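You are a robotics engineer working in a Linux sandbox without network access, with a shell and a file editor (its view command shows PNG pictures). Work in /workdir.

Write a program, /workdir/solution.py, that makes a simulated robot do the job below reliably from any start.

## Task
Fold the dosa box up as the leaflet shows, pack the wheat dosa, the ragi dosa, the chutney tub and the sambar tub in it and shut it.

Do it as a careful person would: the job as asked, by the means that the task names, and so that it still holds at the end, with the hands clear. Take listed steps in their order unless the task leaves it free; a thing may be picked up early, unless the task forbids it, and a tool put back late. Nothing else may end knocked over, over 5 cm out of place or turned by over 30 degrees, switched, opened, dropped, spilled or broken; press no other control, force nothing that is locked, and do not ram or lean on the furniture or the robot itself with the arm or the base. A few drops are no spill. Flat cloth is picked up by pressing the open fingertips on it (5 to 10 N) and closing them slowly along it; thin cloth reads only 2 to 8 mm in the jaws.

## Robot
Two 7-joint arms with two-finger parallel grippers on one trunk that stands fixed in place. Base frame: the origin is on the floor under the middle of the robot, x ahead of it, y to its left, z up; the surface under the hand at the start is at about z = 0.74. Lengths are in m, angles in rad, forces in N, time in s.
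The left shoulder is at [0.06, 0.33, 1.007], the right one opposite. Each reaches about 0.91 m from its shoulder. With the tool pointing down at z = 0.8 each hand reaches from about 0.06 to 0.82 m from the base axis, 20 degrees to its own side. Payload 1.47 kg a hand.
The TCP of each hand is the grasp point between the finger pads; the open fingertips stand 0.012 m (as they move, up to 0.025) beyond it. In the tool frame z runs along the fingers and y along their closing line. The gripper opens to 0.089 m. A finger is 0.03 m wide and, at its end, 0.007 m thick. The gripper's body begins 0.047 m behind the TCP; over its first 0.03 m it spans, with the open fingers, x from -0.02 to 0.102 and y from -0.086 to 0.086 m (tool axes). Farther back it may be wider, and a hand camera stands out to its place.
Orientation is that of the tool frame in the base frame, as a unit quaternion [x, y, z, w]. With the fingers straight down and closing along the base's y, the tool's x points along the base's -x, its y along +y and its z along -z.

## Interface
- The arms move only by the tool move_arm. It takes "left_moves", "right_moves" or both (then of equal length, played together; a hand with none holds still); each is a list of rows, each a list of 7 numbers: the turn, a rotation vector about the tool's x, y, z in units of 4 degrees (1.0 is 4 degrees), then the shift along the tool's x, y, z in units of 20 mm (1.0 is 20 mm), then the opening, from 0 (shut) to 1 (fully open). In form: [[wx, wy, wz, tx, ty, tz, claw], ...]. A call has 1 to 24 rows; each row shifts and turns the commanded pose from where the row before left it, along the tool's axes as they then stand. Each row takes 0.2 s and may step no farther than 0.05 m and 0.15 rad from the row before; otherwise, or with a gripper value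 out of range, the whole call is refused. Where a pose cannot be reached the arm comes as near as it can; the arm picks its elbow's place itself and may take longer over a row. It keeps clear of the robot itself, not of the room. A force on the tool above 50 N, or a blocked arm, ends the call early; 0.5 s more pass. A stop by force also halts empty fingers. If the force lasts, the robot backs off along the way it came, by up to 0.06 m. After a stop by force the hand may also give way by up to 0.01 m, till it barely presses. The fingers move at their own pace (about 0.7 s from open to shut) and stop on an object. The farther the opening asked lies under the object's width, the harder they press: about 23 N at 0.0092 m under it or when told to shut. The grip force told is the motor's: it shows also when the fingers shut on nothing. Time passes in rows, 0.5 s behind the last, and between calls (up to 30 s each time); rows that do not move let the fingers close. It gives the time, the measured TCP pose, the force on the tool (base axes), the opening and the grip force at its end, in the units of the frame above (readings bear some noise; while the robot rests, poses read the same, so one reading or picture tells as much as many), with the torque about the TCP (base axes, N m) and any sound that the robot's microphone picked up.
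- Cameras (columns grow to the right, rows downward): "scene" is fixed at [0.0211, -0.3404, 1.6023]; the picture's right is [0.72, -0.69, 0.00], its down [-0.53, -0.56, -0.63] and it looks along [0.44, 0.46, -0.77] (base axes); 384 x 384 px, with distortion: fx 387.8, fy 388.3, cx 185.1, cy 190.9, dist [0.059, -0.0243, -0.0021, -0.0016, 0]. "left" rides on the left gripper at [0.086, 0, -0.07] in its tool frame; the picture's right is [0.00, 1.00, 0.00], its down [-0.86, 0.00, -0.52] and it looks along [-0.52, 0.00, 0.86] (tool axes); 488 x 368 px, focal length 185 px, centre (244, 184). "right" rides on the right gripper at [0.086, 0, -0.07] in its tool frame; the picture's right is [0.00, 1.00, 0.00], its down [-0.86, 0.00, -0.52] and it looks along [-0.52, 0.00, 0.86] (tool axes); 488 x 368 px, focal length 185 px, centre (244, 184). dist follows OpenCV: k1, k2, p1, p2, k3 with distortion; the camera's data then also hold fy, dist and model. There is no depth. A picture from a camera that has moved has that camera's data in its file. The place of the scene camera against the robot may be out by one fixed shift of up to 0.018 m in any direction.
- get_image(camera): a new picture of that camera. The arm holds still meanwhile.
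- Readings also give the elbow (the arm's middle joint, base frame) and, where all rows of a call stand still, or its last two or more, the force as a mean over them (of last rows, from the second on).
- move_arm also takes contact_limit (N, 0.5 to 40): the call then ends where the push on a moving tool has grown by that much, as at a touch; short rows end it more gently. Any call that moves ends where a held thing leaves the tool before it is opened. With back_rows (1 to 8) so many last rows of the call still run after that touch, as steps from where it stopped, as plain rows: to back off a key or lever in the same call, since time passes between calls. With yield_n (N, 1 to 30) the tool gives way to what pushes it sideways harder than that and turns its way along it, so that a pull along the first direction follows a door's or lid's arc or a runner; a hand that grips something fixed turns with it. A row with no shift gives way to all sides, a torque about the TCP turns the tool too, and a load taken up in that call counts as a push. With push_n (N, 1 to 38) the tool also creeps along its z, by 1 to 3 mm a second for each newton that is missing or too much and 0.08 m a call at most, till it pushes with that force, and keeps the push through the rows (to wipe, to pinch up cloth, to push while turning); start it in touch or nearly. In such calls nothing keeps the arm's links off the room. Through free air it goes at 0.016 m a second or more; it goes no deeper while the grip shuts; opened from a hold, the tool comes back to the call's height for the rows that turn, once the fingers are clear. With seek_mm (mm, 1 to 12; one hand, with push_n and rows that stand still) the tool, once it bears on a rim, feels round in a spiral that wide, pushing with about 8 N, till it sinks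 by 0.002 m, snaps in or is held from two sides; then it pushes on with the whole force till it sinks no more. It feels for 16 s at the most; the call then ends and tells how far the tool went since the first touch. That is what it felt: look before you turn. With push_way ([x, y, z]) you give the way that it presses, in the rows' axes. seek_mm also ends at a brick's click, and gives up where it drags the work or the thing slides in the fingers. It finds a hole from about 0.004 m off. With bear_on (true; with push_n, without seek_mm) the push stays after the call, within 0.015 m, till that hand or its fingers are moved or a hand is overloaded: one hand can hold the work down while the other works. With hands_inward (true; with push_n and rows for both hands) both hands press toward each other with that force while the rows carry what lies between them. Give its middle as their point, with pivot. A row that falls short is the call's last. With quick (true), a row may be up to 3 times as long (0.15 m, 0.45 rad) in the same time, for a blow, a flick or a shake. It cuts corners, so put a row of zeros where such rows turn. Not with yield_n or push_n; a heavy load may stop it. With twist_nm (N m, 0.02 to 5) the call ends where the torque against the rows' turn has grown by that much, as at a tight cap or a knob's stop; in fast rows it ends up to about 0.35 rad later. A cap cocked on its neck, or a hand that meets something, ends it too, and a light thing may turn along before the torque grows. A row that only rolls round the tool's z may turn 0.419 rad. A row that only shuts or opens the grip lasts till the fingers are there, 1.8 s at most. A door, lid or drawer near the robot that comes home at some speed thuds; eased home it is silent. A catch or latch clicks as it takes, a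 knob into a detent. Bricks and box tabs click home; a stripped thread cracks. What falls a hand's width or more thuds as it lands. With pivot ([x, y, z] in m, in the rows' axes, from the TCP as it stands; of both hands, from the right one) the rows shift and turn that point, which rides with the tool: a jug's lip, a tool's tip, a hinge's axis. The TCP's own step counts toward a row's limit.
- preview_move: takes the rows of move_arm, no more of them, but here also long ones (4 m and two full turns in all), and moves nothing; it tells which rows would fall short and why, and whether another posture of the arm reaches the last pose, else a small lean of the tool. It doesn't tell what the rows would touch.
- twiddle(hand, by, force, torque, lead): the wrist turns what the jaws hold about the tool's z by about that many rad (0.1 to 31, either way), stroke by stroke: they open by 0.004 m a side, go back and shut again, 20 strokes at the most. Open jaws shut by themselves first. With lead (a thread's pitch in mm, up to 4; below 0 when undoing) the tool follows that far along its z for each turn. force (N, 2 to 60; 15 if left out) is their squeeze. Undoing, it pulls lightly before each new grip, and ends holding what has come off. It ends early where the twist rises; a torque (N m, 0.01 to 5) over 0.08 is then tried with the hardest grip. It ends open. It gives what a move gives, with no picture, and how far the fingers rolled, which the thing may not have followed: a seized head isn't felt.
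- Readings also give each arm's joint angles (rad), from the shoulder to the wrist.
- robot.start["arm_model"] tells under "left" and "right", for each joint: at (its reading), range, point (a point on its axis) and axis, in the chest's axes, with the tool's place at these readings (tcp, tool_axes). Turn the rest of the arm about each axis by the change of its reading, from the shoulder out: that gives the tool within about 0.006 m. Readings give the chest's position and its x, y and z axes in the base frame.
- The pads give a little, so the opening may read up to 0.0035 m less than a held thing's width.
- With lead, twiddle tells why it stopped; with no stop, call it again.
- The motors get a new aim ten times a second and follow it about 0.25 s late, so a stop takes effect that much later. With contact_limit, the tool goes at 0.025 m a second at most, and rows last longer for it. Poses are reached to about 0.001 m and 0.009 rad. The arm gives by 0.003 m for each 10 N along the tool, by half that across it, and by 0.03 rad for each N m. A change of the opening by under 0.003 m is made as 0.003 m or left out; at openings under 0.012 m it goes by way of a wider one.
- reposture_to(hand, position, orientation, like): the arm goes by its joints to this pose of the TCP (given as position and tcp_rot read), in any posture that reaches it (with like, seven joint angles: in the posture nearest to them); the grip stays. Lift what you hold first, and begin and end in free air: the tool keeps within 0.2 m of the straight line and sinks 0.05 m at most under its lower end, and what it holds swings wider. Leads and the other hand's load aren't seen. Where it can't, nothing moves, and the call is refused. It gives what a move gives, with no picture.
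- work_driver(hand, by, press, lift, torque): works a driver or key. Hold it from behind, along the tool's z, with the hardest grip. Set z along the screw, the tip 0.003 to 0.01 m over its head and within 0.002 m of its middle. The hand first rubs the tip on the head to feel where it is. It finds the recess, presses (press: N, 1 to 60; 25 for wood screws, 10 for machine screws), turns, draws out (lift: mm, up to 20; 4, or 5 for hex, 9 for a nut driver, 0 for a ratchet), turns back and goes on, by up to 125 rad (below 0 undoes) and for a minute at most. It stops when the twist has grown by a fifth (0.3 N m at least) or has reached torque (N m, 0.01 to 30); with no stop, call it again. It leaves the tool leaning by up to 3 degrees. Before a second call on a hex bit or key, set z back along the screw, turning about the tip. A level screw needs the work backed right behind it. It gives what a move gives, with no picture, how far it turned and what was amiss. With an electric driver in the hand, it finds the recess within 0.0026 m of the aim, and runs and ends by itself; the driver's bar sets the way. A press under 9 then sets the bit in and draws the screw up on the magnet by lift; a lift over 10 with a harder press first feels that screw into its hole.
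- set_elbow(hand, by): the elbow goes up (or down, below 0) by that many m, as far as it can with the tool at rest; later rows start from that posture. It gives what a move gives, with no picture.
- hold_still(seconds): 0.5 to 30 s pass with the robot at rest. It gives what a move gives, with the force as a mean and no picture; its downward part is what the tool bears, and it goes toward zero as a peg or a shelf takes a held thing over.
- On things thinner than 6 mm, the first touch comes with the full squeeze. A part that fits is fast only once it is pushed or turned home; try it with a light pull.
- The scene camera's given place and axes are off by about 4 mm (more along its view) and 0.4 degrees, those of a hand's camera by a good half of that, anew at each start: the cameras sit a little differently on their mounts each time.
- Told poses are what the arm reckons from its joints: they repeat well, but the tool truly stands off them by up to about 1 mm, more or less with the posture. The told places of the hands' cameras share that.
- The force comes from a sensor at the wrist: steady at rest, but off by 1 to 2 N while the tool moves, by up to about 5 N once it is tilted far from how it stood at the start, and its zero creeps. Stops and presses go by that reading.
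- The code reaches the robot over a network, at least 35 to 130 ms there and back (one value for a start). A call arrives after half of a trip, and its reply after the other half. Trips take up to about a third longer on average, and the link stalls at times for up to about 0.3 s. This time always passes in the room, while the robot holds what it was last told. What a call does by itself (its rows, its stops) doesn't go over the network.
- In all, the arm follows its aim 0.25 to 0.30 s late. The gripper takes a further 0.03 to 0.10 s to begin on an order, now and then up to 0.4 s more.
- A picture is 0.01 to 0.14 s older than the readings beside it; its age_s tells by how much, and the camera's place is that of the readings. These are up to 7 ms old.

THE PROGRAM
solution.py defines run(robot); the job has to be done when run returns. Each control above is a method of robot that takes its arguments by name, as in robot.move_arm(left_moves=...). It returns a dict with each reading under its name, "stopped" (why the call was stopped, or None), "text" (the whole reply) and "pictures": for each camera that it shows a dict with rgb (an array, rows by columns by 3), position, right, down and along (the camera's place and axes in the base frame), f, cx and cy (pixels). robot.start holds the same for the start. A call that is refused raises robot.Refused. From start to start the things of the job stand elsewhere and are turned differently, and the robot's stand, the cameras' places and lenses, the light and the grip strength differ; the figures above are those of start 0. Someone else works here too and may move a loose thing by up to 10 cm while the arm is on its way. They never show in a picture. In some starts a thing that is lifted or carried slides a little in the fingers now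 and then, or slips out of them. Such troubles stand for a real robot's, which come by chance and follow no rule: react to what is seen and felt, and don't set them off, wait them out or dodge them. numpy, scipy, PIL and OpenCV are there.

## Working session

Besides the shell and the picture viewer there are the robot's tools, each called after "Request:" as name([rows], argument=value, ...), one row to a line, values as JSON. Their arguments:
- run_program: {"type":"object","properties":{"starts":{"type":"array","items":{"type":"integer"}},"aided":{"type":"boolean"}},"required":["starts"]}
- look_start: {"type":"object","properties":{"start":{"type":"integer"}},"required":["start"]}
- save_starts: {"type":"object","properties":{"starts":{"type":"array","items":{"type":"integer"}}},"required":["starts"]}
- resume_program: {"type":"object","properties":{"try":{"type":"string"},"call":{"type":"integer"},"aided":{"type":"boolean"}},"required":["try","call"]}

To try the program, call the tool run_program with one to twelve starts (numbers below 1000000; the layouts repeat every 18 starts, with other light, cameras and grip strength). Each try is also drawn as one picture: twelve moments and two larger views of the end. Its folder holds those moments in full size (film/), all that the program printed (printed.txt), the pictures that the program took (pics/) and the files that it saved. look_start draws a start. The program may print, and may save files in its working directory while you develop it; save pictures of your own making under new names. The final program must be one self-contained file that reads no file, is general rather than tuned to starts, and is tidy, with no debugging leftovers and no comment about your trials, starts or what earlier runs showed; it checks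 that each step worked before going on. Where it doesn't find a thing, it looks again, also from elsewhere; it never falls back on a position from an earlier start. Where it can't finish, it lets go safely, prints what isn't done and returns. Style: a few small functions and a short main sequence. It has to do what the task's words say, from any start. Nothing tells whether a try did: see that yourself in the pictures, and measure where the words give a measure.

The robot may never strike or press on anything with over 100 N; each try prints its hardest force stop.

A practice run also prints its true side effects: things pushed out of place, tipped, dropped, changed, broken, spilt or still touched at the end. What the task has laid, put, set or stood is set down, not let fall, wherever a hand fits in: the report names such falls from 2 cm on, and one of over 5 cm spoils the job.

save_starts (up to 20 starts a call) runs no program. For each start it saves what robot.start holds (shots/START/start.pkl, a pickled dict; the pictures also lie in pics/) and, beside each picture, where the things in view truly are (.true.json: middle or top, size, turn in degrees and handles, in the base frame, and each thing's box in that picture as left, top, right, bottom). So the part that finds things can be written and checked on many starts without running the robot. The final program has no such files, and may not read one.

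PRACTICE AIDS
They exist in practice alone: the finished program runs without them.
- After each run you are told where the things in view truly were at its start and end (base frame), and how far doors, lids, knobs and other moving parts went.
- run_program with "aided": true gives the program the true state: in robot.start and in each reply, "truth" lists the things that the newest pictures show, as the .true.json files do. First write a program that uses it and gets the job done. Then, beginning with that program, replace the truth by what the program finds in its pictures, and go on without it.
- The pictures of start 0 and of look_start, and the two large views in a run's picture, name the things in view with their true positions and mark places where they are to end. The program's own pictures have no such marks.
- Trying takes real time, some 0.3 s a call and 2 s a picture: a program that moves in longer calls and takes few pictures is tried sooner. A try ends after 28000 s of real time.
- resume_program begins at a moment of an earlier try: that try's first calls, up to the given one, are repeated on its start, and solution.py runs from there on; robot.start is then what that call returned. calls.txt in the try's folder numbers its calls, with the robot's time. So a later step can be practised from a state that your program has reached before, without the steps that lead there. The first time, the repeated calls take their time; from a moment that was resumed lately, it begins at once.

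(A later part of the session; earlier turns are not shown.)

```bash
cd /workdir && cat src/c_see.py
```

```text
# ---------------------------------------------------------------- seeing

TABLE_COLOUR = np.array([0.846, 1, 0.926])  # as against white card


def white_of(rgb):
    """The colour that white card has in this picture, judged by the green table."""
    pixels, white = cv2.blur(rgb, (5, 5))[::3, ::3].reshape(-1, 3), np.ones(3)
    for _ in range(8):
        r, g, b = (pixels / white).T
        table = (g * g > 1.14 * r * b) & (np.abs(np.log(r / b)) < 0.45) & (pixels[:, 1] > 30)
        white = np.median(pixels[table] / pixels[table, 1:2], axis=0) / TABLE_COLOUR
    return white


class View:
    """A hand camera's picture, split into the colour measures that tell the things apart."""

    def __init__(self, arm):
        picture = arm.call("get_image", camera=arm.side)["pictures"][arm.side]
        self.arm, self.eye = arm, np.array(picture["position"])
        self.axes = np.array([picture[k] for k in ("right", "down", "along")])
        self.f, self.centre = picture["f"], np.array([picture["cx"], picture["cy"]])
        rgb = cv2.GaussianBlur(picture["rgb"].astype(np.float32), (0, 0), 0.7) + 4
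        self.shape = rgb.shape[:2]
        if arm.white is None:
            arm.white = white_of(rgb)
        r, g, b = np.moveaxis(rgb / arm.white * arm.white.mean(), 2, 0)
        self.light, self.green, self.brown = g, 2 * g - r - b, r - b
        self.tint, self.warmth = np.log(g * g / r / b), np.log(r / b)
        self.table = ((cv2.blur(self.tint, (3, 3)) > 0.125) & (np.abs(self.warmth) < 0.4)).astype(np.float32)
        p, R, w = arm.pose()
        fingers = np.array([(0, k * y, z, radius) for k in (-1, 1) for y, z, radius in (
            (w / 2 + 0.003, tip(w) - 0.008, 0.018), (w / 2 + 0.007, tip(w) - 0.03, 0.02),
            (w / 2 + 0.012, tip(w) - 0.055, 0.023), (w / 4 + 0.035, -0.05, 0.025))])
        self.screens = np.r_[np.c_[p + fingers[:, :3] @ R.T, fingers[:, 3]], arm.other.balls()]

    def frame(self):
        """The camera's place and axes, put right by what is known of its mount."""
        axes = Rot.from_rotvec(self.arm.mount[3:]).as_matrix() @ self.axes
        return self.eye + self.arm.mount[:3] @ self.axes, axes

    def pixels(self, points):
        eye, axes = self.frame()
        local = (points - eye) @ axes.T
        return self.f * local[..., :2] / np.maximum(local[..., 2:], 0.01) + self.centre

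    def on_plane(self, pixels, z):
        eye, axes = self.frame()
        rays = np.c_[(pixels - self.centre) / self.f, np.ones(len(pixels))] @ axes
        return eye + rays * (z - eye[2]) / np.minimum(rays[:, 2:], -0.05)

    def shows(self, points):
        """Which points lie in the picture, hidden by neither hand."""
        pixels, rays = self.pixels(points), points - self.eye
        inside = np.all((pixels > 3) & (pixels < np.subtract(self.shape[::-1], (4, 55))), axis=1)
        balls = self.screens[:, :3] - self.eye
        nearest = np.clip(rays @ balls.T / np.sum(rays ** 2, 1)[:, None], 0, 1)[..., None] * rays[:, None]
        return inside & np.all(np.linalg.norm(nearest - balls, axis=2) > self.screens[:, 3], axis=1)

    def shadow(self, box):
        """The pixels that the box covers."""
        mask, frames = np.zeros(self.shape, np.uint8), box.frames()
        for name, panel in PANELS.items():
            R, shift = frames[name]
            corners = np.array([(u, v, z) for u, v in panel.outline for z in (0, CARD)]) @ R.T + shift
            pixels = np.clip(self.pixels(corners), -2e4, 2e4)
            cv2.fillConvexPoly(mask, cv2.convexHull(np.round(pixels * 16).astype(np.int32)), 1, shift=4)
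        return mask


def sample(image, pixels, outside=0.0):
    return map_coordinates(image, np.moveaxis(pixels[..., ::-1], -1, 0), order=1, cval=outside)


def rim_in(view, box, chosen):
    """The chosen rim points that show: their numbers, their pixels and the directions across the rim."""
    points = box.rim()[chosen]
    pixels = view.pixels(points)
    along = unit(view.pixels(box.points(RIM.panel, RIM.point + 0.002 * RIM.along)[chosen]) - pixels)
    shown = view.shows(points)
    return np.flatnonzero(chosen)[shown], pixels[shown], along[shown, ::-1] * [1, -1]


def profiles(image, pixels, across, offsets):
    """The image along short lines across a rim."""
    lines = pixels[:, None] + offsets[:, None] * across[:, None]
    along = across[:, None, ::-1] * [1, -1]
    return np.mean([sample(image, lines + k * along) for k in (-1.5, 0, 1.5)], axis=0)


def outline_marks(view, box, offsets):
    """Rim points that stand against the background, and how well the table begins at each offset from them."""
    numbers, pixels, across = rim_in(view, box, RIM.panel >= 0)
    mask = view.shadow(box).astype(np.float32)
    across = across * np.sign(sample(mask, pixels - 4 * across) - sample(mask, pixels + 4 * across))[:, None]
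    faces = np.array([RIM.point[numbers] + k * CARD / 2 * Z for k in (-1, 1)])
    outer = np.argmax([np.sum(view.pixels(box.points(RIM.panel[numbers], f)) * across, 1) for f in faces], axis=0)
    flat = faces[outer, np.arange(len(numbers))]
    pixels = view.pixels(box.points(RIM.panel[numbers], flat))
    keep = sample(mask, pixels + 1.8 * across) < 0.3
    pixels, across = pixels[keep], across[keep]
    rise = profiles(view.green, pixels, across, offsets + 1.2) - profiles(view.green, pixels, across, offsets - 1.2)
    rise *= profiles(view.table, pixels, across, offsets + 3) * (profiles(view.warmth, pixels, across, offsets - 5) < 0.4)
    usual = np.clip(0.075 * profiles(view.light, pixels, across, offsets + 3), 4, 8)
    return RIM.panel[numbers][keep], flat[keep], pixels, across, rise / usual


def edge_marks(view, box, offsets):
    """Rim points on raised cut edges, and how well the brown flutes show at each offset from them."""
    numbers, pixels, across = rim_in(view, box, RIM.cut & (box.rim()[:, 2] > TABLE + 0.025))
    a, b, c = (profiles(view.brown, pixels, across, offsets + k) for k in (-4, 0, 4))
    return RIM.panel[numbers], RIM.point[numbers], pixels, across, (b - np.maximum(a, c)) / 8


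def matches(view, box, reach):
    """The box's rim points that are found within reach: panels, flat points, found pixels and directions."""
    offsets, found = np.arange(-reach, reach + 0.1, 0.25), []
    for marks in (outline_marks, edge_marks):
        panels, flat, pixels, across, strength = marks(view, box, offsets)
        best = np.argmax(strength * (1 - 0.3 * (offsets / reach) ** 2), axis=1)
        good = (strength[np.arange(len(best)), best] > 1) & (np.abs(offsets[best]) < reach)
        found.append([a[good] for a in (panels, flat, pixels + offsets[best, None] * across, across)])
    return [np.concatenate(parts) for parts in zip(*found)]


def fit(views, box, calibrate=False):
    """The box's place and folds, and on request the cameras' mounts, that best explain the pictures."""
    names = [name for name, angle in box.folds.items() if angle % 90 and name != "base"]
    arms = list({view.arm.side: view.arm for view in views}.values()) if calibrate else []
    guess = np.concatenate([box.place, [box.folds[name] for name in names], np.zeros(6 * len(arms))])
    doubt = np.r_[0.005, 0.005, 2, [2.0] * len(names), [0.002, 0.002, 0.003, 0.004, 0.004, 0.004] * len(arms)]

    def state(x):
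        values = guess + x * doubt
        for arm, mount in zip(arms, values[3 + len(names):].reshape(-1, 6)):
            arm.mount = mount
        folds = {**box.folds, **dict(zip(names, values[3:]))}
        if folds.get("base", 0) > 1:
            folds["base"] = folds["back wall"]
        return Box(values[:3], folds)

    def misses(x, found):
        trial = state(x)
        off = np.concatenate([np.sum((view.pixels(trial.points(panels, flat)) - pixels) * across, 1)
                              for view, (panels, flat, pixels, across) in zip(views, found)])
        return np.r_[np.sign(off) * np.sqrt(np.log1p(off ** 2 / loose ** 2)) * loose, x]

    x = np.zeros(len(guess))
    for reach in (12, 6, 3):
        loose = reach / 4
        x = least_squares(misses, x, args=([matches(view, state(x), reach) for view in views],), max_nfev=8).x
    return state(x)


def agreement(views, box):
    """Of the rim's points that tell for or against the box being there, the share that tells for it."""
    good, bad = 0, 5
    for view in views:
        pixels, across = outline_marks(view, box, np.zeros(1))[2:4]
        solid = sample(view.shadow(box), pixels - 6 * across) > 0
        table_in, table_out = (sample(view.table, pixels + k * across) > 0.5 for k in (-3, 3))
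        light_in, light_out = (sample(view.light, pixels + k * across, 1.0) for k in (-3, 3))
        flutes = edge_marks(view, box, np.arange(-1, 1.1))[-1]
        good += np.sum(solid & table_out & ~table_in) + np.sum(flutes.max(1, initial=0) > 1.3)
        bad += np.sum(solid & (table_in | ~table_out & (np.abs(light_out / light_in - 1) < 0.1)))
    return good / (good + bad)


def search(views, box, span):
    """The place within span (x, y, yaw) of the box's at which its outline suits the pictures best."""
    inner, outer = [], []
    for view in views:
        mask = view.shadow(box)
        wide, narrow = cv2.dilate(mask, np.ones((11, 11))), cv2.erode(mask, np.ones((9, 9)))
        for rings, shape in ((inner, narrow), (outer, wide)):
            ring = np.concatenate(cv2.findContours(shape, cv2.RETR_EXTERNAL, cv2.CHAIN_APPROX_NONE)[0])[::8, 0]
            rings.append((view.on_plane(ring, TABLE) - box.o) @ box.R)

    def scores(places):
        total = 0
        for view, *rings in zip(views, inner, outer):
            card = (1 - view.table) * (np.abs(view.warmth) < 0.3) * (view.light > np.median(view.light[view.table > 0]))
            for ring, image in zip(rings, (card, view.table)):
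                pixels = view.pixels(placed(places, ring + TABLE * Z))
                total = total + sample(cv2.blur(image.astype(np.float32), (7, 7)), pixels, 0.3).mean(1)
        return total

    coarse = grid(box.place, span, (0.02, 0.02, 8))
    fine = np.concatenate([grid(place, (0.01, 0.01, 4), (0.005, 0.005, 2)) for place in coarse[np.argsort(-scores(coarse))[:12]]])
    return Box(fine[np.argmax(scores(fine))], box.folds)


def grid(middle, span, step):
    return middle + np.array(list(product(*[np.arange(-round(a / b), round(a / b) + 1) * b for a, b in zip(span, step)])))


def placed(places, points):
    """Points that are given for a box at the origin, for the box at each of these places."""
    return points @ rot(Z, places[:, 2]).transpose(0, 2, 1) + (places * LEVEL)[:, None]


def support(view, box):
    """How much of a picture speaks for the box's rims, less what speaks against them."""
    total = -0.02 * np.sum(view.table * view.shadow(box))
    for marks in (outline_marks, edge_marks):
        _, _, pixels, _, strength = marks(view, box, np.arange(-1.5, 1.6))
        crowd = np.maximum(1 - np.linalg.norm(pixels[:, None] - pixels, axis=2) / 7, 0).sum(1)
        total += np.sum((np.clip(strength.max(1, initial=0), 0, 1.5) - 0.4) / crowd)
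    return total


def scan(views, box, trials):
    """The box with that set of folds which the pictures support best, and how clearly they do."""
    angles = np.array([list(folds.values()) for folds in trials])
    boxes = [box.folded(zip(trials[0], row + 0.01 * (row != 90))) for row in angles]
    merits = np.array([sum(support(view, trial) for view in views) for trial in boxes])
    surprise = np.abs(angles - [box.folds.get(name, 0) for name in trials[0]]).max(1)
    best = np.argmax(merits - np.minimum(surprise / 10, 2))
    return boxes[best], merits[best] - merits[np.abs(angles - angles[best]).max(1) > 15].max(initial=-99)


def blobs(mask, least):
    """The outlines of a mask's patches, the largest first."""
    mask = cv2.morphologyEx(mask.astype(np.uint8), cv2.MORPH_OPEN, np.ones((least, least)))
    return sorted(cv2.findContours(mask, cv2.RETR_EXTERNAL, cv2.CHAIN_APPROX_NONE)[0], key=cv2.contourArea, reverse=True)


class Room:
    """The table from above: how far each spot is from the board, from what stands tall and from any thing."""

    CELL = 0.005
    CELLS = grid(np.array([0.55, 0, TABLE]), (0.55, 0.9, 0), (CELL, CELL, 1)).reshape(221, 361, 3)

    def __init__(self, views, box, earlier=None):
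        table, wood, covered = np.zeros((3, *self.CELLS.shape[:2]), bool)
        if earlier:
            wood |= earlier.board < 0  # it stays where the table does not show
        for view in views:
            pixels = view.pixels(self.CELLS)
            shown = view.shows(self.CELLS.reshape(-1, 3)).reshape(table.shape)
            table |= shown & (sample(view.table, pixels) > 0.5)
            wood |= shown & (sample(view.warmth, pixels) > 0.35)
            covered |= sample(cv2.dilate(view.shadow(box), np.ones((9, 9))), pixels) > 0
        self.front = self.CELLS[np.argmax(cv2.erode(table.astype(np.uint8), np.ones((1, 41))).any(1)), 0, 0]
        beyond = self.CELLS[..., 0] > self.front + 0.01
        patches = blobs(wood & ~table & beyond, 3)
        if not patches:
            raise Trouble("the board is not in view")
        board = cv2.fillConvexPoly(np.zeros(table.shape, np.uint8), cv2.convexHull(patches[0]), 1)
        self.board_middle = self.CELLS[board > 0].mean(0)
        tall = beyond & ~table & ~covered & (cv2.dilate(board, np.ones((7, 7))) == 0)
        tall = cv2.morphologyEx(tall.astype(np.uint8), cv2.MORPH_OPEN, np.ones((5, 5)))
        self.board, self.things = self.field(board), self.field(board | tall)
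        _, labels, stats, _ = cv2.connectedComponentsWithStats(tall)
        food = (stats[labels, cv2.CC_STAT_AREA] * self.CELL ** 2 < 0.012) & (self.board < 0.3)
        self.tall = self.field(tall * ~food)

    def field(self, mask):
        return (distance_transform_edt(mask == 0) - distance_transform_edt(mask)) * self.CELL

    def distance(self, field, points):
        return sample(field, ((points - self.CELLS[0, 0]) / self.CELL)[..., 1::-1], outside=0.1)

    def around(self, balls):
        """The least room between these balls and the leaflet or the walls."""
        return np.min(self.distance(self.tall, balls[..., :3]) - balls[..., 3], axis=-1)

    def ground(self, points):
        """How far these points are from all else that is on the table."""
        return self.distance(self.things, points).min(-1)

    def inboard(self, points):
        """How far these points are from the table's front edge."""
        return points[..., 0].min(-1) - self.front


# A food's colour weighs tint and warmth. Its levels are the least that its rim has under glare, the least
# that its core has and the most that a rim can ask for. The grip is in N; the spot is its place in the tray.
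Food = namedtuple("Food", "length width height colour levels grip spot")
FOODS = {
    "wheat dosa": Food(0.128, 0.033, 0.031, (1, 0.5), (0.33, 0.45, 0.62), 2.5, (0.003, 0.055)),
    "ragi dosa": Food(0.128, 0.033, 0.031, (-1, 0.15), (0.04, 0.08, 0.12), 2.5, (0.003, 0.006)),
    "chutney tub": Food(0.051, 0.051, 0.034, (1, -0.4), (0.1, 0.5, 0.8), 6, (0.037, -0.052)),
    "sambar tub": Food(0.051, 0.051, 0.034, (-1.2, 1), (0.42, 0.74, 1.05), 6, (-0.028, -0.052)),
}


def food_outline(view, food, point, turn):
    """The pixels round a lying roll or a standing tub."""
    a = np.arange(0, 360, 20)
    if food.length > food.width:
        ends = [np.c_[a * 0 + k * food.length, food.width * cos(a), food.height * (1 + sin(a))] / 2 for k in (-1, 1)]
    else:
        ends = [np.c_[r * cos(a), r * sin(a), a * 0 + z] for r, z in ((0.42 * food.width, 0), (food.width / 2, food.height))]
    return cv2.convexHull(view.pixels(point + np.concatenate(ends) @ rot(Z, turn).T).astype(np.float32))


def in_tray(box, point):
    return np.all(np.abs((point - box.o) @ box.R)[:2] < (END, SIDE))


def explain(view, food, patch, room, box):
    """How well a food would cover this patch of a picture, and where it would then lie."""
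    def middle(outline, z):
        flat = view.on_plane(outline[:, 0], z + food.height / 2)[:, :2].astype(np.float32)
        (_, size, turn), m = cv2.minAreaRect(flat), cv2.moments(1000 * flat)
        return np.array([m["m10"], m["m01"], 0]) / max(1000 * m["m00"], 1e-9) + z * Z, turn + 90 * (size[1] > size[0])

    spot = middle(patch, TABLE)[0][None]
    if min(room.distance(room.tall, spot)[0], room.inboard(spot), 0.6 - np.linalg.norm(spot - box.o)) < 0:
        return 0, None, None
    under = CARD if in_tray(box, spot[0]) else BOARD if room.distance(room.board, spot)[0] < 0 else 0
    seen, turn = middle(patch, TABLE + under)
    point = 2 * seen - middle(food_outline(view, food, seen, turn), seen[2])[0]
    outline = food_outline(view, food, point, turn)
    shared = cv2.intersectConvexConvex(outline, patch)[0]
    return shared / (cv2.contourArea(outline) + cv2.contourArea(patch) - shared), point, turn


def find_food(view, food, room, box):
    """The middle of a food's underside and the heading of its length, or None."""
    colour = cv2.blur((food.colour[0] * view.tint + food.colour[1] * view.warmth) * (view.light > 22), (5, 5))
    faint, core, strong = food.levels
    found = []
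    for level in np.linspace(faint, strong, 10):
        for patch in blobs(colour > level, 4)[:8]:
            hull = cv2.convexHull(patch)
            if np.mean(colour[cv2.fillConvexPoly(np.zeros(view.shape, np.uint8), hull, 1) > 0] > core) > 0.03:
                overlap, *place = explain(view, food, hull.astype(np.float32), room, box)
                if overlap > 0.7:
                    found.append((overlap - np.interp(level, (faint, core), (0.12, 0)), place))
    return max(found, key=lambda trial: trial[0], default=(0, None))[1]
```

```bash
cd /workdir && cat src/d_plan.py
```

```text
# ---------------------------------------------------------------- planning

HOVER, AMPLE = 0.9, 0.015  # the TCP's height between jobs; the margin of reach and room that is enough
PARK = {"left": np.array([0.32, 0.48, 0.97]), "right": np.array([0.40, -0.28, 0.97])}
HERE = np.zeros((1, 3))


def over(pose, height=HOVER):
    return pose._replace(p=np.r_[pose.p[:2], max(pose.p[2], height)])


def parked(arm, up=0.0):
    return Pose(PARK[arm.side] + up * Z, attitude(0), 0.0)


def margins(room, arm, places, poses):
    """How much reach and room an arm has on its way through poses, for the box at each place; and its balls."""
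    poses = [over(poses[0]), *poses, over(poses[-1])][:len(poses) + min(len(poses), 2)]
    p = placed(places, np.array([pose.p for pose in poses]))
    R = rot(Z, places[:, 2])[:, None] @ np.array([pose.R for pose in poses])
    q, limits = arm.chain.solve(p.reshape(-1, 3), R.reshape(-1, 3, 3))
    balls = arm.chain.balls(q).reshape(len(places), -1, 4)
    leaps = np.abs(np.diff(q.reshape(len(places), -1, 7), axis=1)).max((1, 2))
    margin = np.minimum(limits.reshape(len(places), -1).min(1), room.around(balls) + 0.01) - (leaps > 2.5)
    tips = [p + R @ [x, y * (w / 2 + 0.006), tip(w)] for p, R, w in poses for x in (-0.015, 0.015) for y in (-1, 1)]
    for height, clearance in ((0.012, room.ground), (0.006, room.inboard)):
        low = np.array([point for point in tips if point[2] < TABLE + height])
        if len(low):
            margin = np.minimum(margin, clearance(placed(places, low)))
    return margin, balls


def aids(cell, move, box, places, arm):
    """Each aid that the other arm may give, or its rest, with its margins and its balls for the box at each place."""
    if not move.helps:
        balls = arm.chain.balls(posture(arm, parked(arm))[None])
        return [(None, np.full(len(places), np.inf), balls.repeat(len(places), 0))]
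    found = []
    for aid in [aid for aid in move.helps if move.admits(box, aid)]:
        margin, balls = margins(cell.room, arm, places, move.helping(box, aid))
        spare = move.firm - np.linalg.norm((balls[:, 0, :3] - arm.chain.shoulder) * LEVEL, axis=1)
        found.append((aid, move.rate(np.minimum(margin, spare), arm, aid), balls))
    return found


def assess(cell, move, box, places):
    """For the box at each place the best margin of a move, and its working arm, its way and the other hand's aid."""
    best, choices = np.full(len(places), -0.03), [(None, None, None)] * len(places)
    for arm in [arm for arm in cell.arms if arm.side in move.hands]:
        helps = None
        for how in move.ways:
            margin, balls = margins(cell.room, arm, places, move.poses(box, how))
            margin = move.rate(np.minimum(margin, move.leeway(cell.room, box, places, how)), arm, how)
            if helps is None and np.any(margin > best):
                helps = aids(cell, move, box, places, arm.other)
            for aid, its_margin, its_balls in helps or []:
                both = np.minimum(margin, its_margin)
                for k in np.flatnonzero(both > best):
                    room = min(both[k], gap(balls[k], its_balls[k]) + 0.015)
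                    if room > best[k]:
                        best[k], choices[k] = room, (arm, how, aid)
    return best, choices


def choose(cell, move):
    """The best way to make a move with the box where it is: its margin, arm, way and aid."""
    best, choices = assess(cell, move, cell.box, HERE)
    return best[0], *choices[0]


def room_at(cell, places):
    """How much room the box has at each place, also with its tray let down; below zero if it cannot slide there."""
    now, box = cell.box.place, Box(folds=cell.box.folds)
    rim = np.r_[box.rim(), box.front_edge()]
    rim = rim[distance_to_hull(rim) < 0.012][::2]
    here, there = cell.room.ground(placed(now[None], rim)), cell.room.ground(placed(places, rim))
    room = np.minimum(there, cell.room.inboard(placed(places, np.array([0 * X, 0.2 * X]))) - 0.06)
    for t in np.linspace(0, 1, 25)[1:-1]:
        free = np.flatnonzero(room > 0)
        passing = cell.room.ground(placed(now + t * (places[free] - now), rim))
        room[free[passing < np.minimum(np.minimum(here, there[free]), 0.012) - 0.004]] = -1
    return room


def distance_to_hull(points):
    hull = cv2.convexHull(points[:, :2].astype(np.float32))
    return np.array([cv2.pointPolygonTest(hull, (x, y), True) for x, y, _ in points])


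def best_place(cell, moves, places, known):
    """Of these places the one that best unites room for the moves with a short slide; and its merit."""
    box, room, cost = Box(folds=cell.box.folds), room_at(cell, places), 0.02 * apart(places, cell.box.place)
    merit, order = np.full(len(places), -0.02), np.argsort(cost)
    for some in np.array_split(order[room[order] > 0], np.sum(room > 0) // 60 + 1):
        margin = np.minimum(room[some], AMPLE)
        for move in moves:
            alive = margin - cost[some] > merit.max()
            some, margin = some[alive], margin[alive]
            new = [k for k in some if (move, *places[k]) not in known]
            if new:
                known.update(zip([(move, *places[k]) for k in new], assess(cell, move, box, places[new])[0]))
            margin = np.minimum(margin, [known[(move, *places[k])] for k in some])
        merit[some] = margin - cost[some]
    return places[np.argmax(merit)], merit.max()


def place_for(cell, moves):
    """The nearest place at which the box can have these moves made, or as many of the first ones as can be."""
    step, known = np.array([0.03, 0.03, 12]), {}
    for count in range(len(moves), 0, -1):
        place, merit = best_place(cell, moves[:count], grid(cell.box.place, (0.24, 0.24, 108), step), known)
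        for finer in (2, 4) if merit > -0.02 else ():
            place, merit = best_place(cell, moves[:count], grid(place, step / finer, step / finer), known)
        if merit > (0.002 if count > 1 else -0.015):
            return place
    raise Trouble("there is no room on the table to work on the box")


def apart(places, place):
    return np.linalg.norm((places - place) * [1, 1, 0.003], axis=-1)


def is_free(cell, arm, postures, others, least):
    """Whether the arm keeps as clear on its way through these postures as it is at their ends."""
    path = np.concatenate([np.linspace(a, b, 3 + int(np.abs(b - a).max() / 0.1)) for a, b in zip(postures, postures[1:])])
    balls = arm.chain.balls(path)
    room = [gap(balls, others), np.min(balls[:, :7, 2] - balls[:, :7, 3], axis=1) - TABLE - 0.05]
    if cell.room:
        room += [gap(balls, cell.box.balls()), cell.room.around(balls)]
    return room[0][-1] > least and all(r.min() > min(r[0], r[-1], 0.02) - 0.008 for r in room)


def posture(arm, pose):
    return arm.chain.solve(pose.p[None], pose.R[None])[0][0]


def route(cell, arm, now, goal, least):
    """Postures that lead an arm from where it now is to a goal, straight or drawn in toward its shoulder; or None."""
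    start, ways = now[arm], [[goal]]
    for up in (0, 0.1):
        rest = posture(arm, parked(arm, up))
        for turns in ((start[0], goal[0]), (rest[0], rest[0])):
            early, late = (np.r_[turn, rest[1:6], q[6]] for turn, q in zip(turns, (start, goal)))
            ways += [[early, goal], [late, goal], [early, late, goal]]
    others = arm.other.chain.balls(now[arm.other][None])[0]
    return next((way for way in ways if is_free(cell, arm, [start, *way], others, least)), None)


def routes(cell, goals):
    """The steps (arm, posture) that bring the arms to these postures past each other."""
    start = {arm: arm.read("joint angles") for arm in cell.arms}
    final = gap(*[arm.chain.balls(q[None])[0] for arm, q in {**start, **goals}.items()])
    aside = [(arm, np.r_[posture(arm, parked(arm))[:6], start[arm][6]]) for arm in goals]
    for least, first, order in product((min(final, 0.02) - 0.005, -0.02), ([], *[[step] for step in aside], aside), (1, -1)):
        now, steps = dict(start), []
        for arm, goal in first + list(goals.items())[::order]:
            way = route(cell, arm, now, goal, least)
            if way is None:
                break
            steps += [(arm, q) for q in way]
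            now[arm] = goal
        else:
            return steps
    raise Trouble("the arms find no free way")


def travel(cell, goals):
    """Bring hands over their poses, high enough to clear the box."""
    height = max(HOVER, cell.box.rim()[:, 2].max() + 0.05)
    for left in (2, 1, 0):
        try:
            for arm in goals:
                if arm.aim.p[2] < height - 0.005:
                    arm.go(over(arm.aim, height))
            for arm, q in routes(cell, {arm: posture(arm, over(pose, height)) for arm, pose in goals.items()}):
                arm.reposture(q)
            break
        except Trouble:
            if not left:
                raise
            for arm in cell.arms:
                upright = attitude(np.degrees(np.arctan2(arm.aim.R[1, 0], arm.aim.R[0, 0])))
                arm.run(Pose(R=upright), Pose(arm.aim.p + 0.06 * unit(parked(arm, 0.1).p - arm.aim.p)))
    for arm, pose in goals.items():
        if abs(arm.aim.w - pose.w) > 0.002:
            arm.go(Pose(w=pose.w))
```

```bash
cd /workdir && sed -n 1,330p src/e_moves.py
```

```text
# ---------------------------------------------------------------- the moves

class Move:
    """One piece of work: its ways, the working hand's chief poses in each, and how it is performed.

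    Its doubts are lists of the folds that it may leave behind; one of each list is picked by looking.
    """

    ways, helps, doubts, hands, tried = [None], [], [], list(HALVES), ()
    firm = np.inf  # how far from its shoulder the other hand can give its aid
    eyes = 1  # how many hands look at the box beforehand

    def rate(self, margin, arm, way):
        """A margin as it counts: no more than plenty, and less for a way that has been tried before."""
        return np.minimum(margin, 2 * AMPLE) - 0.008 * ((arm, way) in self.tried)

    def leeway(self, room, box, places, how):
        """Any further margin that the move needs, for the box at each place."""
        return np.inf

    def first(self, box):
        """The moves that have to be made before this one."""
        return []

    def outcome(self, box):
        """The box as it should be afterwards."""
        return box

    def done(self, box):
        return True


def fits_beside(box, pose):
    """Whether the hand's body is clear of the box."""
    return gap(np.c_[pose.p + Chain.HAND[1:, :3] @ pose.R.T, Chain.HAND[1:, 3]], box.balls()) > -0.005


class Held(Move):
    """A move for which the other hand presses the card onto the table at one of some spots."""

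    push, firm = np.zeros(3), 0.73

    def hold_at(self, *spots):
        self.helps = list(product(spots, range(0, 360, 45)))

    def helping(self, box, aid):
        spot, toward = aid
        R = box.attitude(toward, toward, 15)
        return [tips_at(box.at(*spot, CARD + 0.006), R, 0.0)]

    def admits(self, box, aid):
        return fits_beside(box, *self.helping(box, aid))

    def brace(self, arm, box, aid):
        arm.go(*self.helping(box, aid))
        arm.bear(box.R @ self.push)


class Fork:
    """Poses of open fingers whose narrow sides face a crease: r runs outward from it, z up from the table."""

    WIDTH = 0.05

    def __init__(self, box, name, inward, along):
        panel = PANELS[name]
        self.out, self.along = box.R @ heading(panel.out), box.R @ heading(panel.out + 90)
        self.o = box.at(*panel.hinge, 0) + along * self.along
        self.R, self.side = box.attitude(panel.out + 180 * inward), 1 if inward else -1

    def pose(self, r, z, finger=0, roll=0.0, yaw=0.0):
        across = finger * (self.WIDTH / 2 + 0.0025)
        return tips_at(self.o + r * self.out + across * self.along + z * Z, rot(Z, yaw) @ rot(self.out, roll) @ self.R,
                       self.WIDTH, 0.015 * self.side, across * np.sign(self.along @ self.R[:, 1]))

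    def arc(self, radius, deg):
        """Against the outer face of the panel, which stands at this angle."""
        return self.pose(radius * cos(deg) + CARD / 2 * sin(deg), CARD / 2 * (1 - cos(deg)) + radius * sin(deg))

    def offset(self, arm, *place):
        return arm.pose().p - self.pose(*place).p


def press_edge(arm, fork, length, first, push):
    """Feel for the table beside a panel, then press one finger on the panel's edge; gives how far out that was."""
    arm.go(fork.pose(length + 0.009, 0.005, *first))
    arm.sync()
    arm.run(fork.pose(length + 0.009, -0.004, *first), step=0.001, contact_limit=3)
    floor = fork.offset(arm, length + 0.009, 0, *first)[2]
    if floor > 0.002:
        raise Trouble("the fingers did not come down on the table")
    arm.sync()
    rises = 0.0003 * push["push_n"] * max((arm.aim.p - arm.chain.shoulder) @ fork.out, 0)  # as the arm gives
    fork.o = fork.o + (floor - rises) * Z
    arm.go(fork.pose(length + 0.009, 0.0002 + rises, *first), fork.pose(length + 0.002, 0.0002 + rises, *first))
    arm.go(fork.pose(length + 0.002, 0.0002, *first), STAY, STAY, **push)
    for _ in range(5):
        felt = fork.offset(arm, length, 0, *first) @ fork.out
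        if felt < -0.008:
            break
        if arm.force() @ fork.out > 0.75 * push["push_n"]:
            return felt
        arm.go(STAY, STAY, STAY, **push)
    raise Trouble("the finger missed the card's edge")


def lift_edge(arm, fork, length, force, rise):
    """Raise a flat panel: one finger presses on its edge and rises, then the other takes over from lower down."""
    roll, yaw = np.degrees(np.array([rise, 0.0035]) / (fork.WIDTH + 0.005))
    push = dict(push_n=force, push_way=[fork.side, 0, 0])
    felt = press_edge(arm, fork, length, (1, 0, yaw), push)

    def out(z):
        return 0.002 + np.sqrt(length ** 2 - z ** 2)

    arm.go(*[fork.pose(out(rise * t), 0.0002 + 1.06 * rise * t, 1, roll * t, yaw)
             for t in (0.05, 0.15, 0.3, 0.5, 0.75, 1)], **push)
    arm.go(*[fork.pose(out(rise), 0.0002 + 1.06 * rise, 1, roll, yaw * t) for t in (0.5, 0)],
           *[fork.pose(out(rise), 0.0008, -1, roll, -yaw * t) for t in (0.3, 0.6, 1)], **push)
    heights = rise + (length * sin(48) - rise) * np.linspace(0, 1, 8 + int(length / 0.018))[1:] ** (1 + 1.6 * length)
    arm.go(*[fork.pose(out(z), z - rise + 0.0008, -1, roll * max(0, 1 - k / 3), -yaw * np.clip(2 - k / 3, 0, 1))
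             for k, z in enumerate(heights, 1)], **push)
    arm.sync()
    fork.o = fork.o + felt * fork.out


class Crease(Held):
    """Raise a panel and bend it so far past its angle that it springs back to it."""

    def __init__(self, name, length, force, peak, dwell, rest, spots, shifts=(0,)):
        self.name, self.length, self.force, self.peak, self.dwell, self.rest = name, length, force, peak, dwell, rest
        self.ways = [(inward, along) for along in shifts for inward in (False, True)]
        self.push = -4 * heading(PANELS[name].out)
        self.doubts = [[{name: a} for a in np.arange(0, 115, 2.5)]]
        self.hold_at(*spots)

    def first(self, box):
        return [Tip(*Tip.BACK)] if PANELS[self.name].parent == "lid" and box.folds["base"] < 12 else []

    def poses(self, box, how):
        fork = Fork(box, self.name, *how)
        return [fork.pose(self.length + 0.009, 0.005), fork.arc(self.length - 0.01, self.peak)]

    def perform(self, arm, box, how):
        fork, radius, angle = Fork(box, self.name, *how), self.length - 0.0095, box.folds.get(self.name, 0)
        if angle < 40:
            lift_edge(arm, fork, self.length, self.force, 0.005 if self.length < 0.06 else 0.01)
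        else:
            arm.go(fork.pose(self.length + 0.009, 0.03), fork.arc(radius, min(angle - 15, 50)), step=0.02)
        way = [fork.arc(radius, a) for a in np.linspace(65, self.peak, 2 + int((self.peak - 65) / 20))]
        arm.go(*way, step=0.008)
        arm.wait(self.dwell)
        arm.go(*way[::-1], fork.pose(self.length, self.length + 0.01), step=0.02)

    def outcome(self, box):
        ears = {name: -16 for name, panel in PANELS.items() if panel.parent == self.name and "ear" in name}
        return box.folded({self.name: self.rest, **ears})

    def done(self, box):
        return box.folds[self.name] > self.rest - 10


class Ears(Held):
    """Swing a standing side's two ears in with the shut fingers, then set the side upright again."""

    def __init__(self, half):
        self.g, self.half, self.peaks = HALVES[half], half, {"front": 145, "back": 145}
        self.ways = [self.g * camera for camera in (90, 45, 135, 0, 180, -90, -45, -135)]
        self.doubts = [[{f"{half} {ear} ear": a} for a in np.arange(-20, 125, 3.5)] for ear in self.peaks]
        self.hold_at(*[(u, -0.045 * self.g) for u in (0, 0.04, -0.04)])

    def against(self, box, camera, spot, normal, lean_to=0, lean=0):
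        """The shut fingertips beside a spot of the card that faces this way."""
        block = attitude(camera)
        aside = block @ (np.tanh(4 * normal @ block) * [0.015, 0.0065, 0])
        return tips_at(box.at(*(spot + CARD / 2 * normal + aside)), box.attitude(camera, lean_to, lean), 0.0)

    def ear(self, box, camera, end, deg, z=0.01):
        mirror = np.array([end, self.g, 1])
        spot = np.array([0.0833, 0.1022, z]) + 0.036 * heading(-deg)
        return self.against(box, camera, mirror * spot, mirror * heading(90 - deg), 90 - 90 * end, 6)

    def poses(self, box, camera):
        return [self.ear(box, camera, end, deg, z) for end in (-1, 1)
                for deg, z in ((-40, 0.075), (-40, 0.01), (145, 0.01), (60, 0.075))]

    def perform(self, arm, box, camera):
        for ear, peak in self.peaks.items():
            def at(deg, z=0.01):
                return self.ear(box, camera, 1 if ear == "back" else -1, deg, z)
            arm.go(at(-40, 0.075), at(-40), step=0.03)
            arm.go(*map(at, (-15, 10, 35, 60, 75, 90, 105, 120, 133, peak)), step=0.01)
            arm.wait(4)
            arm.go(*map(at, (120, 105, 90, 75, 65)), at(60, 0.075), step=0.02)
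        way = [self.against(box, camera, np.array([0, self.g * (0.1 + r), z]), self.g * Y)
               for r, z in ((0.025, 0.075), (0.025, 0.035), (0.01, 0.035), (0, 0.035))]
        arm.go(*way[:3])
        arm.run(way[3], step=0.003, contact_limit=3)
        arm.go(*way[1::-1])

    def outcome(self, box):
        return box.folded({f"{self.half} {ear} ear": 83 for ear in self.peaks})

    def done(self, box):
        self.peaks = {ear: peak for ear, peak in self.peaks.items() if box.folds[f"{self.half} {ear} ear"] < 74}
        return not self.peaks


class Roll(Held):
    """Push the raised front wall upright, roll the inner wall down behind it and press its tabs home."""

    STRIP = ("front wall", "wall top", "inner wall")
    OVER = ((92, 62, 0), (66, 70, 0), (40, 86, 0), (8, 93, 0), (-10, 92, 0), (-23, 85, 0), (-25, 72, 0), (-27, 52, 0),
            (-26, 52, 42), (-27, 44, 38), (-26, 36, 33))
    ROUND = ((-30, 75, 70), (-30, 36, 70), (-67.5, 40, 70), (-67.5, 49, 70), (-27, 49, 30))  # if it is curled already
    ASTRIDE = ((-24, 70, 34), (-24, 40, 34))  # if it is down already
    DOWN = ((-26, 28, 29), (-27, 17, 29), (-28, 10, 30))

    ways, push = [90, -90], 2 * X

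    def __init__(self):
        curls = [(a, *curl) for a in range(12, 64, 3) for curl in ((0, 0), (54, 24), (54, 55))]
        self.doubts = [[dict(zip(self.STRIP, angles)) for angles in [*curls, (90, 90, 90)]]]
        self.hold_at((0.035, -0.035), (0.035, 0.035), (0.05, 0))

    def finger(self, box, camera, r, z, w, v=0.0):
        """The inner fingertip r outside the front crease and z over the table, at the opening w; all in mm."""
        return tips_at(box.at(-END - (r + w / 2) / 1000, v, z / 1000), box.attitude(camera), w / 1000)

    def poses(self, box, camera):
        return [self.finger(box, camera, *spot) for spot in (self.OVER[0], self.OVER[7], self.DOWN[-1])]

    def perform(self, arm, box, camera):
        def at(*spot):
            return self.finger(box, camera, *spot)

        curl = box.folds.get("inner wall", 0)
        way = [at(*spot) for spot in (*(self.OVER if curl < 40 else self.ROUND if curl < 80 else self.ASTRIDE), *self.DOWN)]
        arm.go(Pose(w=way[0].w), way[0])
        arm.go(*way[1:-6], step=0.008)
        arm.go(*way[1:][-6:], step=0.003)
        self.squeeze(arm, box, at)
        arm.go(Pose(w=0.04))
        arm.go(at(-23, 70, 40))
        for v in (0, 0.05, -0.05):
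            arm.go(at(-3.5, 70, 0, v), STAY, STAY, at(-3.5, 57, 0, v))
            if not arm.run(at(-3.5, 44, 0, v), contact_limit=5):
                raise Trouble("the front wall sprang back")
            arm.go(*[STAY] * 6, push_n=25)
            arm.sync()
            if arm.readings["clicks"] >= 2:
                return
            arm.go(at(-3.5, 70, 0, v))
        raise Trouble("the tabs did not click home")

    def squeeze(self, arm, box, at):
        """Pinch the two walls together in several bites, lifting the tabs over the base."""
        for _ in range(8):
            w = 1000 * arm.pose().w
            if w < 10.1:
                break
            bite = [at(5.5 - less, z, less)._replace(w=max(less / 1000 - 0.01, 0))
                    for less, z in np.linspace((w - 2, 7.5), (max(w - 12, 9), 14), 6)]
            if arm.run(at(-w, 7, w + 2.5), STAY) or arm.run(*bite, STAY):
                arm.other.sync()
                arm.other.bear(box.R @ self.push)
        if arm.pose().w > 0.0115:
            raise Trouble("the inner wall does not come down")

    def outcome(self, box):
        return box.folded(dict.fromkeys([*self.STRIP, "left side", "right side", "left front ear", "right front ear"], 90))

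    def done(self, box):
        return min(box.folds[name] for name in self.STRIP) > 80


def pinch(box, how, lean, tipped, w, back=0.0):
    """The fingers round a side wall of the tray, which is tipped backward by an angle."""
    g, camera = how
    turn, hinge = rot(box.R[:, 1], tipped), box.at(END, 0, CARD / 2)
    p, R, _ = tips_at(box.at(0.02 * lean / 45, g * SIDE, 0.019), box.attitude(camera, 180, lean), 0.0)
    return Pose(hinge + turn @ (p - back * R[:, 2] - hinge), turn @ R, w)


def grasp_wall(arm, open_pose):
    arm.go(open_pose, step=0.02)
    arm.go(Pose(w=0.0015))
    if not 0.001 < arm.pose().w < 0.006:
        raise Trouble("the fingers did not get hold of the side wall")


class Slide(Move):
    """Take the box by a standing side and slide it to another place."""

    def __init__(self, box, goal):
        self.goal = goal
        self.ways = [(g, camera) for half, g in HALVES.items() for camera in (0, 180)
                     if box.folds.get(half + " side", 0) > 70]

    def poses(self, box, how):
        tipped = box.folds.get("base", 0)
        return [pinch(Box(place), how, tipped, tipped, 0.035) for place in np.linspace(box.place, self.goal, 4)]

    def perform(self, arm, box, how):
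        way = self.poses(box, how)
        grasp_wall(arm, way[0])
        arm.go(*[pose._replace(w=None) for pose in way[1:]], STAY, step=0.015)
        arm.go(Pose(w=0.035))

    def outcome(self, box):
        return Box(self.goal, box.folds)


class Spread(Move):
    """Lean a side outward, so that the lid's wing gets past it."""

    def __init__(self, half):
        self.ways = [(HALVES[half], 180)]

    def poses(self, box, how):
        p, R, w = pinch(box, how, 0, 0, 0.035)
        turn, crease = rot(box.R[:, 0], -5 * how[0]), box.at(0, how[0] * SIDE, CARD / 2)
        return [Pose(p, R, w), Pose(crease + turn @ (p - crease), turn @ R, w)]

    def perform(self, arm, box, how):
        upright, leaning = self.poses(box, how)
        grasp_wall(arm, upright)
        arm.go(leaning._replace(w=None))
        arm.wait(4)
```

```bash
cd /workdir && sed -n 331,600p src/e_moves.py
```

```text
        arm.go(leaning)


class Tip(Move):
    """Take the tray by a side and turn it about the back wall's crease, while the lid lies on the table."""

    BACK = (91, 40)  # up to the back wall, then down to where the crease bears the tray

    ways = [(-1, 0), (1, 0)]
    doubts = [[{"base": a * lid_down, "back wall": a} for a in np.arange(0, 60, 2) for lid_down in (0, 1)]]

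    def __init__(self, *angles):
        self.angles = angles

    def leeway(self, room, box, places, how):
        return room.ground(placed(places, box.front_edge())) + 0.004

    def poses(self, box, how):
        start = box.folds.get("base", 0)
        return [pinch(box, how, 45, start, 0.035, 0.05), *[pinch(box, how, 45, a, 0.035) for a in (start, *self.angles)]]

    def perform(self, arm, box, how):
        near, around = self.poses(box, how)[:2]
        arm.go(near)
        grasp_wall(arm, around)
        for start, end in zip((box.folds.get("base", 0), *self.angles), self.angles):
            arm.go(*[pinch(box, how, 45, a, None) for a in np.linspace(start, end, 2 + int(abs(end - start) / 7))[1:]])
            arm.wait(7 if end > start else 2)
        arm.go(Pose(w=0.035))
        arm.go(pinch(box, how, 45, self.angles[-1], 0.035, 0.05))

    def outcome(self, box):
        if self.angles[-1]:
            return box.folded({"base": 36, "back wall": 36})
        return box.folded({"base": 0, "back wall": box.folds["back wall"] - 3, "lid": -1})

    def done(self, box):
        return box.folds["back wall"] > 12 and (box.folds["base"] > 12) == (self.angles[-1] > 0)


def on_lid(box, phi, a):
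    """A point of the lid's outer face, a from its crease, when lid and back wall together are turned by phi."""
    wall = min(90, phi - np.interp(phi, (35, 95), (0, 7)))
    return box.at(END + WALL * cos(wall) + a * cos(phi) + CARD / 2 * sin(phi), 0,
                  CARD / 2 + WALL * sin(wall) + a * sin(phi) - CARD / 2 * cos(phi))


class Shut(Move):
    """One hand swings the lid over and backs the back wall; the other stops the box and guides the flap in."""

    ways, helps, eyes = [90, -90], [180, 0], 2
    doubts = [[{"back wall": a, "lid": b, "flap": 88 if b > 60 else 60}
               for a, b in [*product(range(24, 60, 4), range(-4, 60, 4)), *product([89], range(64, 96, 4))]]]

    def first(self, box):
        return [Spread(half) for half in HALVES if self.tried and not box.is_shut()]

    def forward(self, box, R):
        """Which way the tool's y runs toward the box's front."""
        return -np.sign(R[:, 1] @ box.R[:, 0])

    def ridge(self, box, camera, phi, away=0.0):
        """The shut fingers' back against the ridge between lid and flap."""
        lean, up = np.interp(phi, (21, 41), (12, 22)), np.interp(phi, (21, 41), (0.03, 0.02))
        R = box.attitude(camera, 0, lean)
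        return tips_at(on_lid(box, phi, 0.164) + away * box.R[:, 0] + up * R[:, 2], R, 0.0,
                       y=self.forward(box, R) * (0.0055 + 0.2 * up))

    def sweep(self, box, camera):
        """The poses from behind the open lid till it is nearly upright."""
        start = min(box.folds["back wall"] + box.folds["lid"], 40)
        return [self.ridge(box, camera, start, 0.03), *[self.ridge(box, camera, phi) for phi in np.linspace(start, 70, 8)]]

    def face(self, box, camera, phi, a, lean, w):
        """The front fingertip on the lid."""
        R = box.attitude(camera, 0, lean)
        edge = w / 2 + 0.0055 * np.clip((180 - phi - lean) / 10, 0, 1)
        return tips_at(on_lid(box, phi, a), R, w, y=self.forward(box, R) * edge)

    def clamp(self, box, camera, ajar, w, behind):
        """The rear fingertip behind the back wall, the front one on the lid."""
        depth = 0.0065 * cos(ajar) + CARD / 2 - (0.0055 + behind) * sin(ajar)
        R = box.attitude(camera, 0, ajar + np.degrees(np.arcsin(depth / w)))
        return tips_at(box.at(0.088 + behind, 0, 0.043), R, w, y=-self.forward(box, R) * w / 2)

    def stop(self, box, camera, u, z):
        return tips_at(box.at(u - 0.015, 0, z), box.attitude(camera), 0.0)

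    def poses(self, box, camera):
        return [self.sweep(box, camera)[0], self.face(box, camera, 95, 0.143, 22, 0.0),
                self.face(box, camera, 122, 0.115, 22, 0.088), self.clamp(box, camera, 0, 0.074, 0)]

    def helping(self, box, camera):
        return [self.stop(box, camera, u, z) for u, z in ((-0.097, 0.035), (-0.118, 0.068))]

    def admits(self, box, camera):
        return True

    def brace(self, arm, box, camera):
        self.camera = camera
        arm.go(self.stop(box, camera, -0.097, 0.035), self.stop(box, camera, -0.089, 0.035), step=0.02)

    def guide(self, arm, box, *spots, step=0.005):
        arm.go(*[self.stop(box, self.camera, *spot) for spot in spots], STAY, step=step)

    def perform(self, arm, box, camera):
        behind, *sweep = self.sweep(box, camera)
        arm.go(behind)
        arm.go(*sweep, *[self.face(box, camera, phi, 0.143, 22, 0.0) for phi in (82, 95)], step=0.02)
        arm.go(self.face(box, camera, 108, 0.135, 22, 0.088), self.face(box, camera, 122, 0.115, 22, 0.088), step=0.008)
        self.guide(arm.other, box, (-0.1, 0.045), (-0.12, 0.068), step=0.04)
        arm.go(*[self.face(box, camera, *spot, 0.088) for spot in ((132, 0.1, 20), (144, 0.085, 18), (154, 0.074, 18))],
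               self.clamp(box, camera, 19, 0.088, 0.009), step=0.008)
        box = Box(box.place - 0.004 * box.R[:, 0])
        arm.go(self.clamp(box, camera, 17.5, 0.074, 0), STAY, step=0.0015)
        jammed = arm.other.run(self.stop(box, self.camera, -0.116, 0.043), contact_limit=3)  # the box was pushed along
        if not jammed:
            self.tuck(arm, box, camera)
        arm.by(box.R @ [0.005, 0, 0.02], step=0.02)
        arm.go(over(behind)._replace(w=None))

    def tuck(self, arm, box, camera):
        """Push the flap behind the front wall and hold the lid down till its creases have set."""
        self.guide(arm.other, box, (-0.116, 0.064), (-0.105, 0.062), (-0.095, 0.06), (-0.085, 0.056), (-0.0755, 0.054))
        arm.go(self.clamp(box, camera, 8, 0.074, 0), STAY, step=0.002)
        self.guide(arm.other, box, (-0.09, 0.055), (-0.11, 0.07))
        arm.go(self.clamp(box, camera, -2, 0.074, 0), step=0.002)
        arm.wait(12)

    def outcome(self, box):
        shut = dict.fromkeys(["left back ear", "right back ear", "left wing", "right wing", "flap"], 88)
        return Box(box.place - 0.005 * box.R[:, 0], {**box.folds, **shut, "back wall": 89, "lid": 92})

    def done(self, box):
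        return box.is_shut()


class Press(Move):
    """Press the shut lid down at its front till it is flush with the walls."""

    ways, doubts = [180, 0, 90, -90], Shut.doubts

    def first(self, box):
        return [] if box.is_shut() else [Shut()]

    def poses(self, box, camera):
        return [tips_at(box.at(-0.055, 0, z), box.attitude(camera), 0.0) for z in (0.075, 0.0495)]

    def perform(self, arm, box, camera):
        above, below = self.poses(box, camera)
        arm.go(above)
        arm.run(below, step=0.003, contact_limit=8)
        if arm.pose().p[2] > below.p[2] + 0.004:
            raise Trouble("the lid does not go all the way down")
        arm.wait(2)

    def done(self, box):
        return box.is_shut()


def holding(food, point, camera, lean_to=0.0, lean=0.0):
    """The open fingers round a food whose underside is at this point."""
    tips = point + (0.004 + 0.02 * sin(lean)) * Z
    return tips_at(tips, attitude(camera, lean_to, lean), food.width)._replace(w=food.width + 0.019)


def footprint(food, point, turn):
    """Balls that cover a food as it is seen from above."""
    middles = point + np.outer(np.linspace(-0.5, 0.5, 9) * (food.length - food.width), heading(turn))
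    return np.c_[middles * LEVEL, np.full(9, food.width / 2)]


def fingerprints(pose):
    """Balls that cover the fingertips as they are seen from above."""
    p, R, w = pose
    tips = np.array([p + R @ [x, k * (w / 2 + 0.004), tip(w)] for x in (-0.011, 0, 0.011) for k in (-1, 1)])
    return np.c_[tips * LEVEL, np.full(6, 0.004)]


class Lay(Move):
    """Set the foods down in the tray, coming from the board's side and with the camera away from the lid."""

    ways = [-90, -135, 180, 135, 90]

    def __init__(self, arm):
        self.hands = [arm.side]

    def leeway(self, room, box, places, toward):
        return np.sum((room.board_middle - places)[:, :2] * rot(Z, places[:, 2] + toward)[:, :2, 0], 1) - 0.27

    def poses(self, box, toward):
        spots = [0.19 * heading(toward) + Carry.HEIGHT * Z, *[(*food.spot, CARD) for food in FOODS.values()]]
        return [holding(FOODS["wheat dosa"], box.at(*spot), box.place[2] + 180) for spot in spots]


class Carry(Move):
    """Take a food and carry it, a little over the walls' height and round the lid, to over its spot in the tray."""

    HEIGHT, OVER = 0.068, 0.055  # of the food's underside on its way; of the hand over its grip, for a last look
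    SLACK = list(product((0.0095, 0.004), repeat=2))  # between the food and each open finger

    def __init__(self, arm, box, name, seen):
        self.hands, self.food, (self.point, turn) = [arm.side], FOODS[name], seen[name]
        x, y, _ = arm.chain.shoulder - self.point
        self.lean = np.degrees(np.arctan2(y, x)), np.interp(np.hypot(x, y), (0.66, 0.76), (0, 18))  # to reach far
        walls = [(x, y, 0, 0.009) for x, y, z in box.rim() if 0.01 < z - TABLE < 0.06]
        others = [footprint(FOODS[other], *seen[other]) for other in seen if other != name]
        self.near = np.concatenate([walls, *others, *arm.bumps])
        long = self.food.length > self.food.width
        grips = [max([(camera, slack) for slack in self.SLACK], key=lambda grip: self.room(box, *grip))
                 for camera in (turn + np.array([0, 180]) if long else box.place[2] + np.arange(0, 360, 30))]
        enough = max(self.room(box, *grip) for grip in grips) - 0.002
        ways = [((box.place[2] + 180 - grip[0]) % 360 - back, *grip) for grip in grips for back in (0, 360)
                if self.room(box, *grip) > enough]
        self.ways = sorted([way for way in ways if abs(way[0]) < 300], key=lambda way: abs(way[0]))

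    def around(self, camera, slack):
        middle = self.point + (slack[0] - slack[1]) / 2 * heading(camera + 90)
        return holding(self.food, middle, camera, *self.lean)._replace(w=self.food.width + sum(slack))

    def room(self, box, camera, slack):
        """How clear the open hand is of the box and the other food, as far as that matters; tight counts less."""
        pose = self.around(camera, slack)
        return min(gap(fingerprints(pose), self.near), 0.004) + 0.3 * sum(slack) + 0.02 * fits_beside(box, pose)

    def poses(self, box, how):
        turn, camera, slack = how
        around, spot, (u, v, _) = self.around(camera, slack), self.food.spot, (self.point - box.o) @ box.R
        round_lid = u > 0.03 and not in_tray(box, self.point)
        wide = np.copysign(0.19, v)
        via = [(u / 2 if abs(v) > 0.19 else u, wide), (0, wide)] if round_lid else np.linspace((u, v), spot, 4)[1:3]
        return [around, around._replace(p=around.p + (TABLE + self.HEIGHT - self.point[2]) * Z)] + [
            holding(self.food, box.at(*place, self.HEIGHT), camera + share * turn)
            for place, share in zip([*via, spot], (0.5, 1, 1))]

    def grasp(self, arm, around):
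        """Feel down round the food and close the fingers in small steps, no further than it takes to hold it."""
        arm.go(around._replace(p=around.p + self.OVER * Z))
        if arm.run(around, step=0.003, contact_limit=3.5):
            arm.bumps.append(fingerprints(around))
            raise Trouble("the fingers came down on something")
        for w in np.arange(self.food.width + 0.0033, self.food.width - 0.012, -0.0031):
            arm.go(Pose(w=w), STAY)
            if arm.read("gripper_force") > self.food.grip:
                return
        raise Trouble("the fingers found nothing to hold")


def set_down(arm, pose):
    """Lower what the hand holds till it stands, and let go of it."""
    arm.run(Pose(pose.p + min(0.028, arm.aim.p[2] - pose.p[2]) * Z, pose.R), step=0.025)
    arm.run(Pose(pose.p - 0.001 * Z), step=0.003, contact_limit=2.5)
    arm.run(Pose(w=arm.aim.w + 0.012))


def put_back(arm, way):
    """Go back as far as the hand has come on its way, and set the food down where it was."""
    def gone(pose):
        return np.linalg.norm((pose.p - way[0].p) * LEVEL)

    arm.run(*[Pose(pose.p + 0.015 * Z, pose.R) for pose in way[:0:-1] if gone(pose) < gone(arm.aim) - 0.005], step=0.025)
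    set_down(arm, way[0])
```

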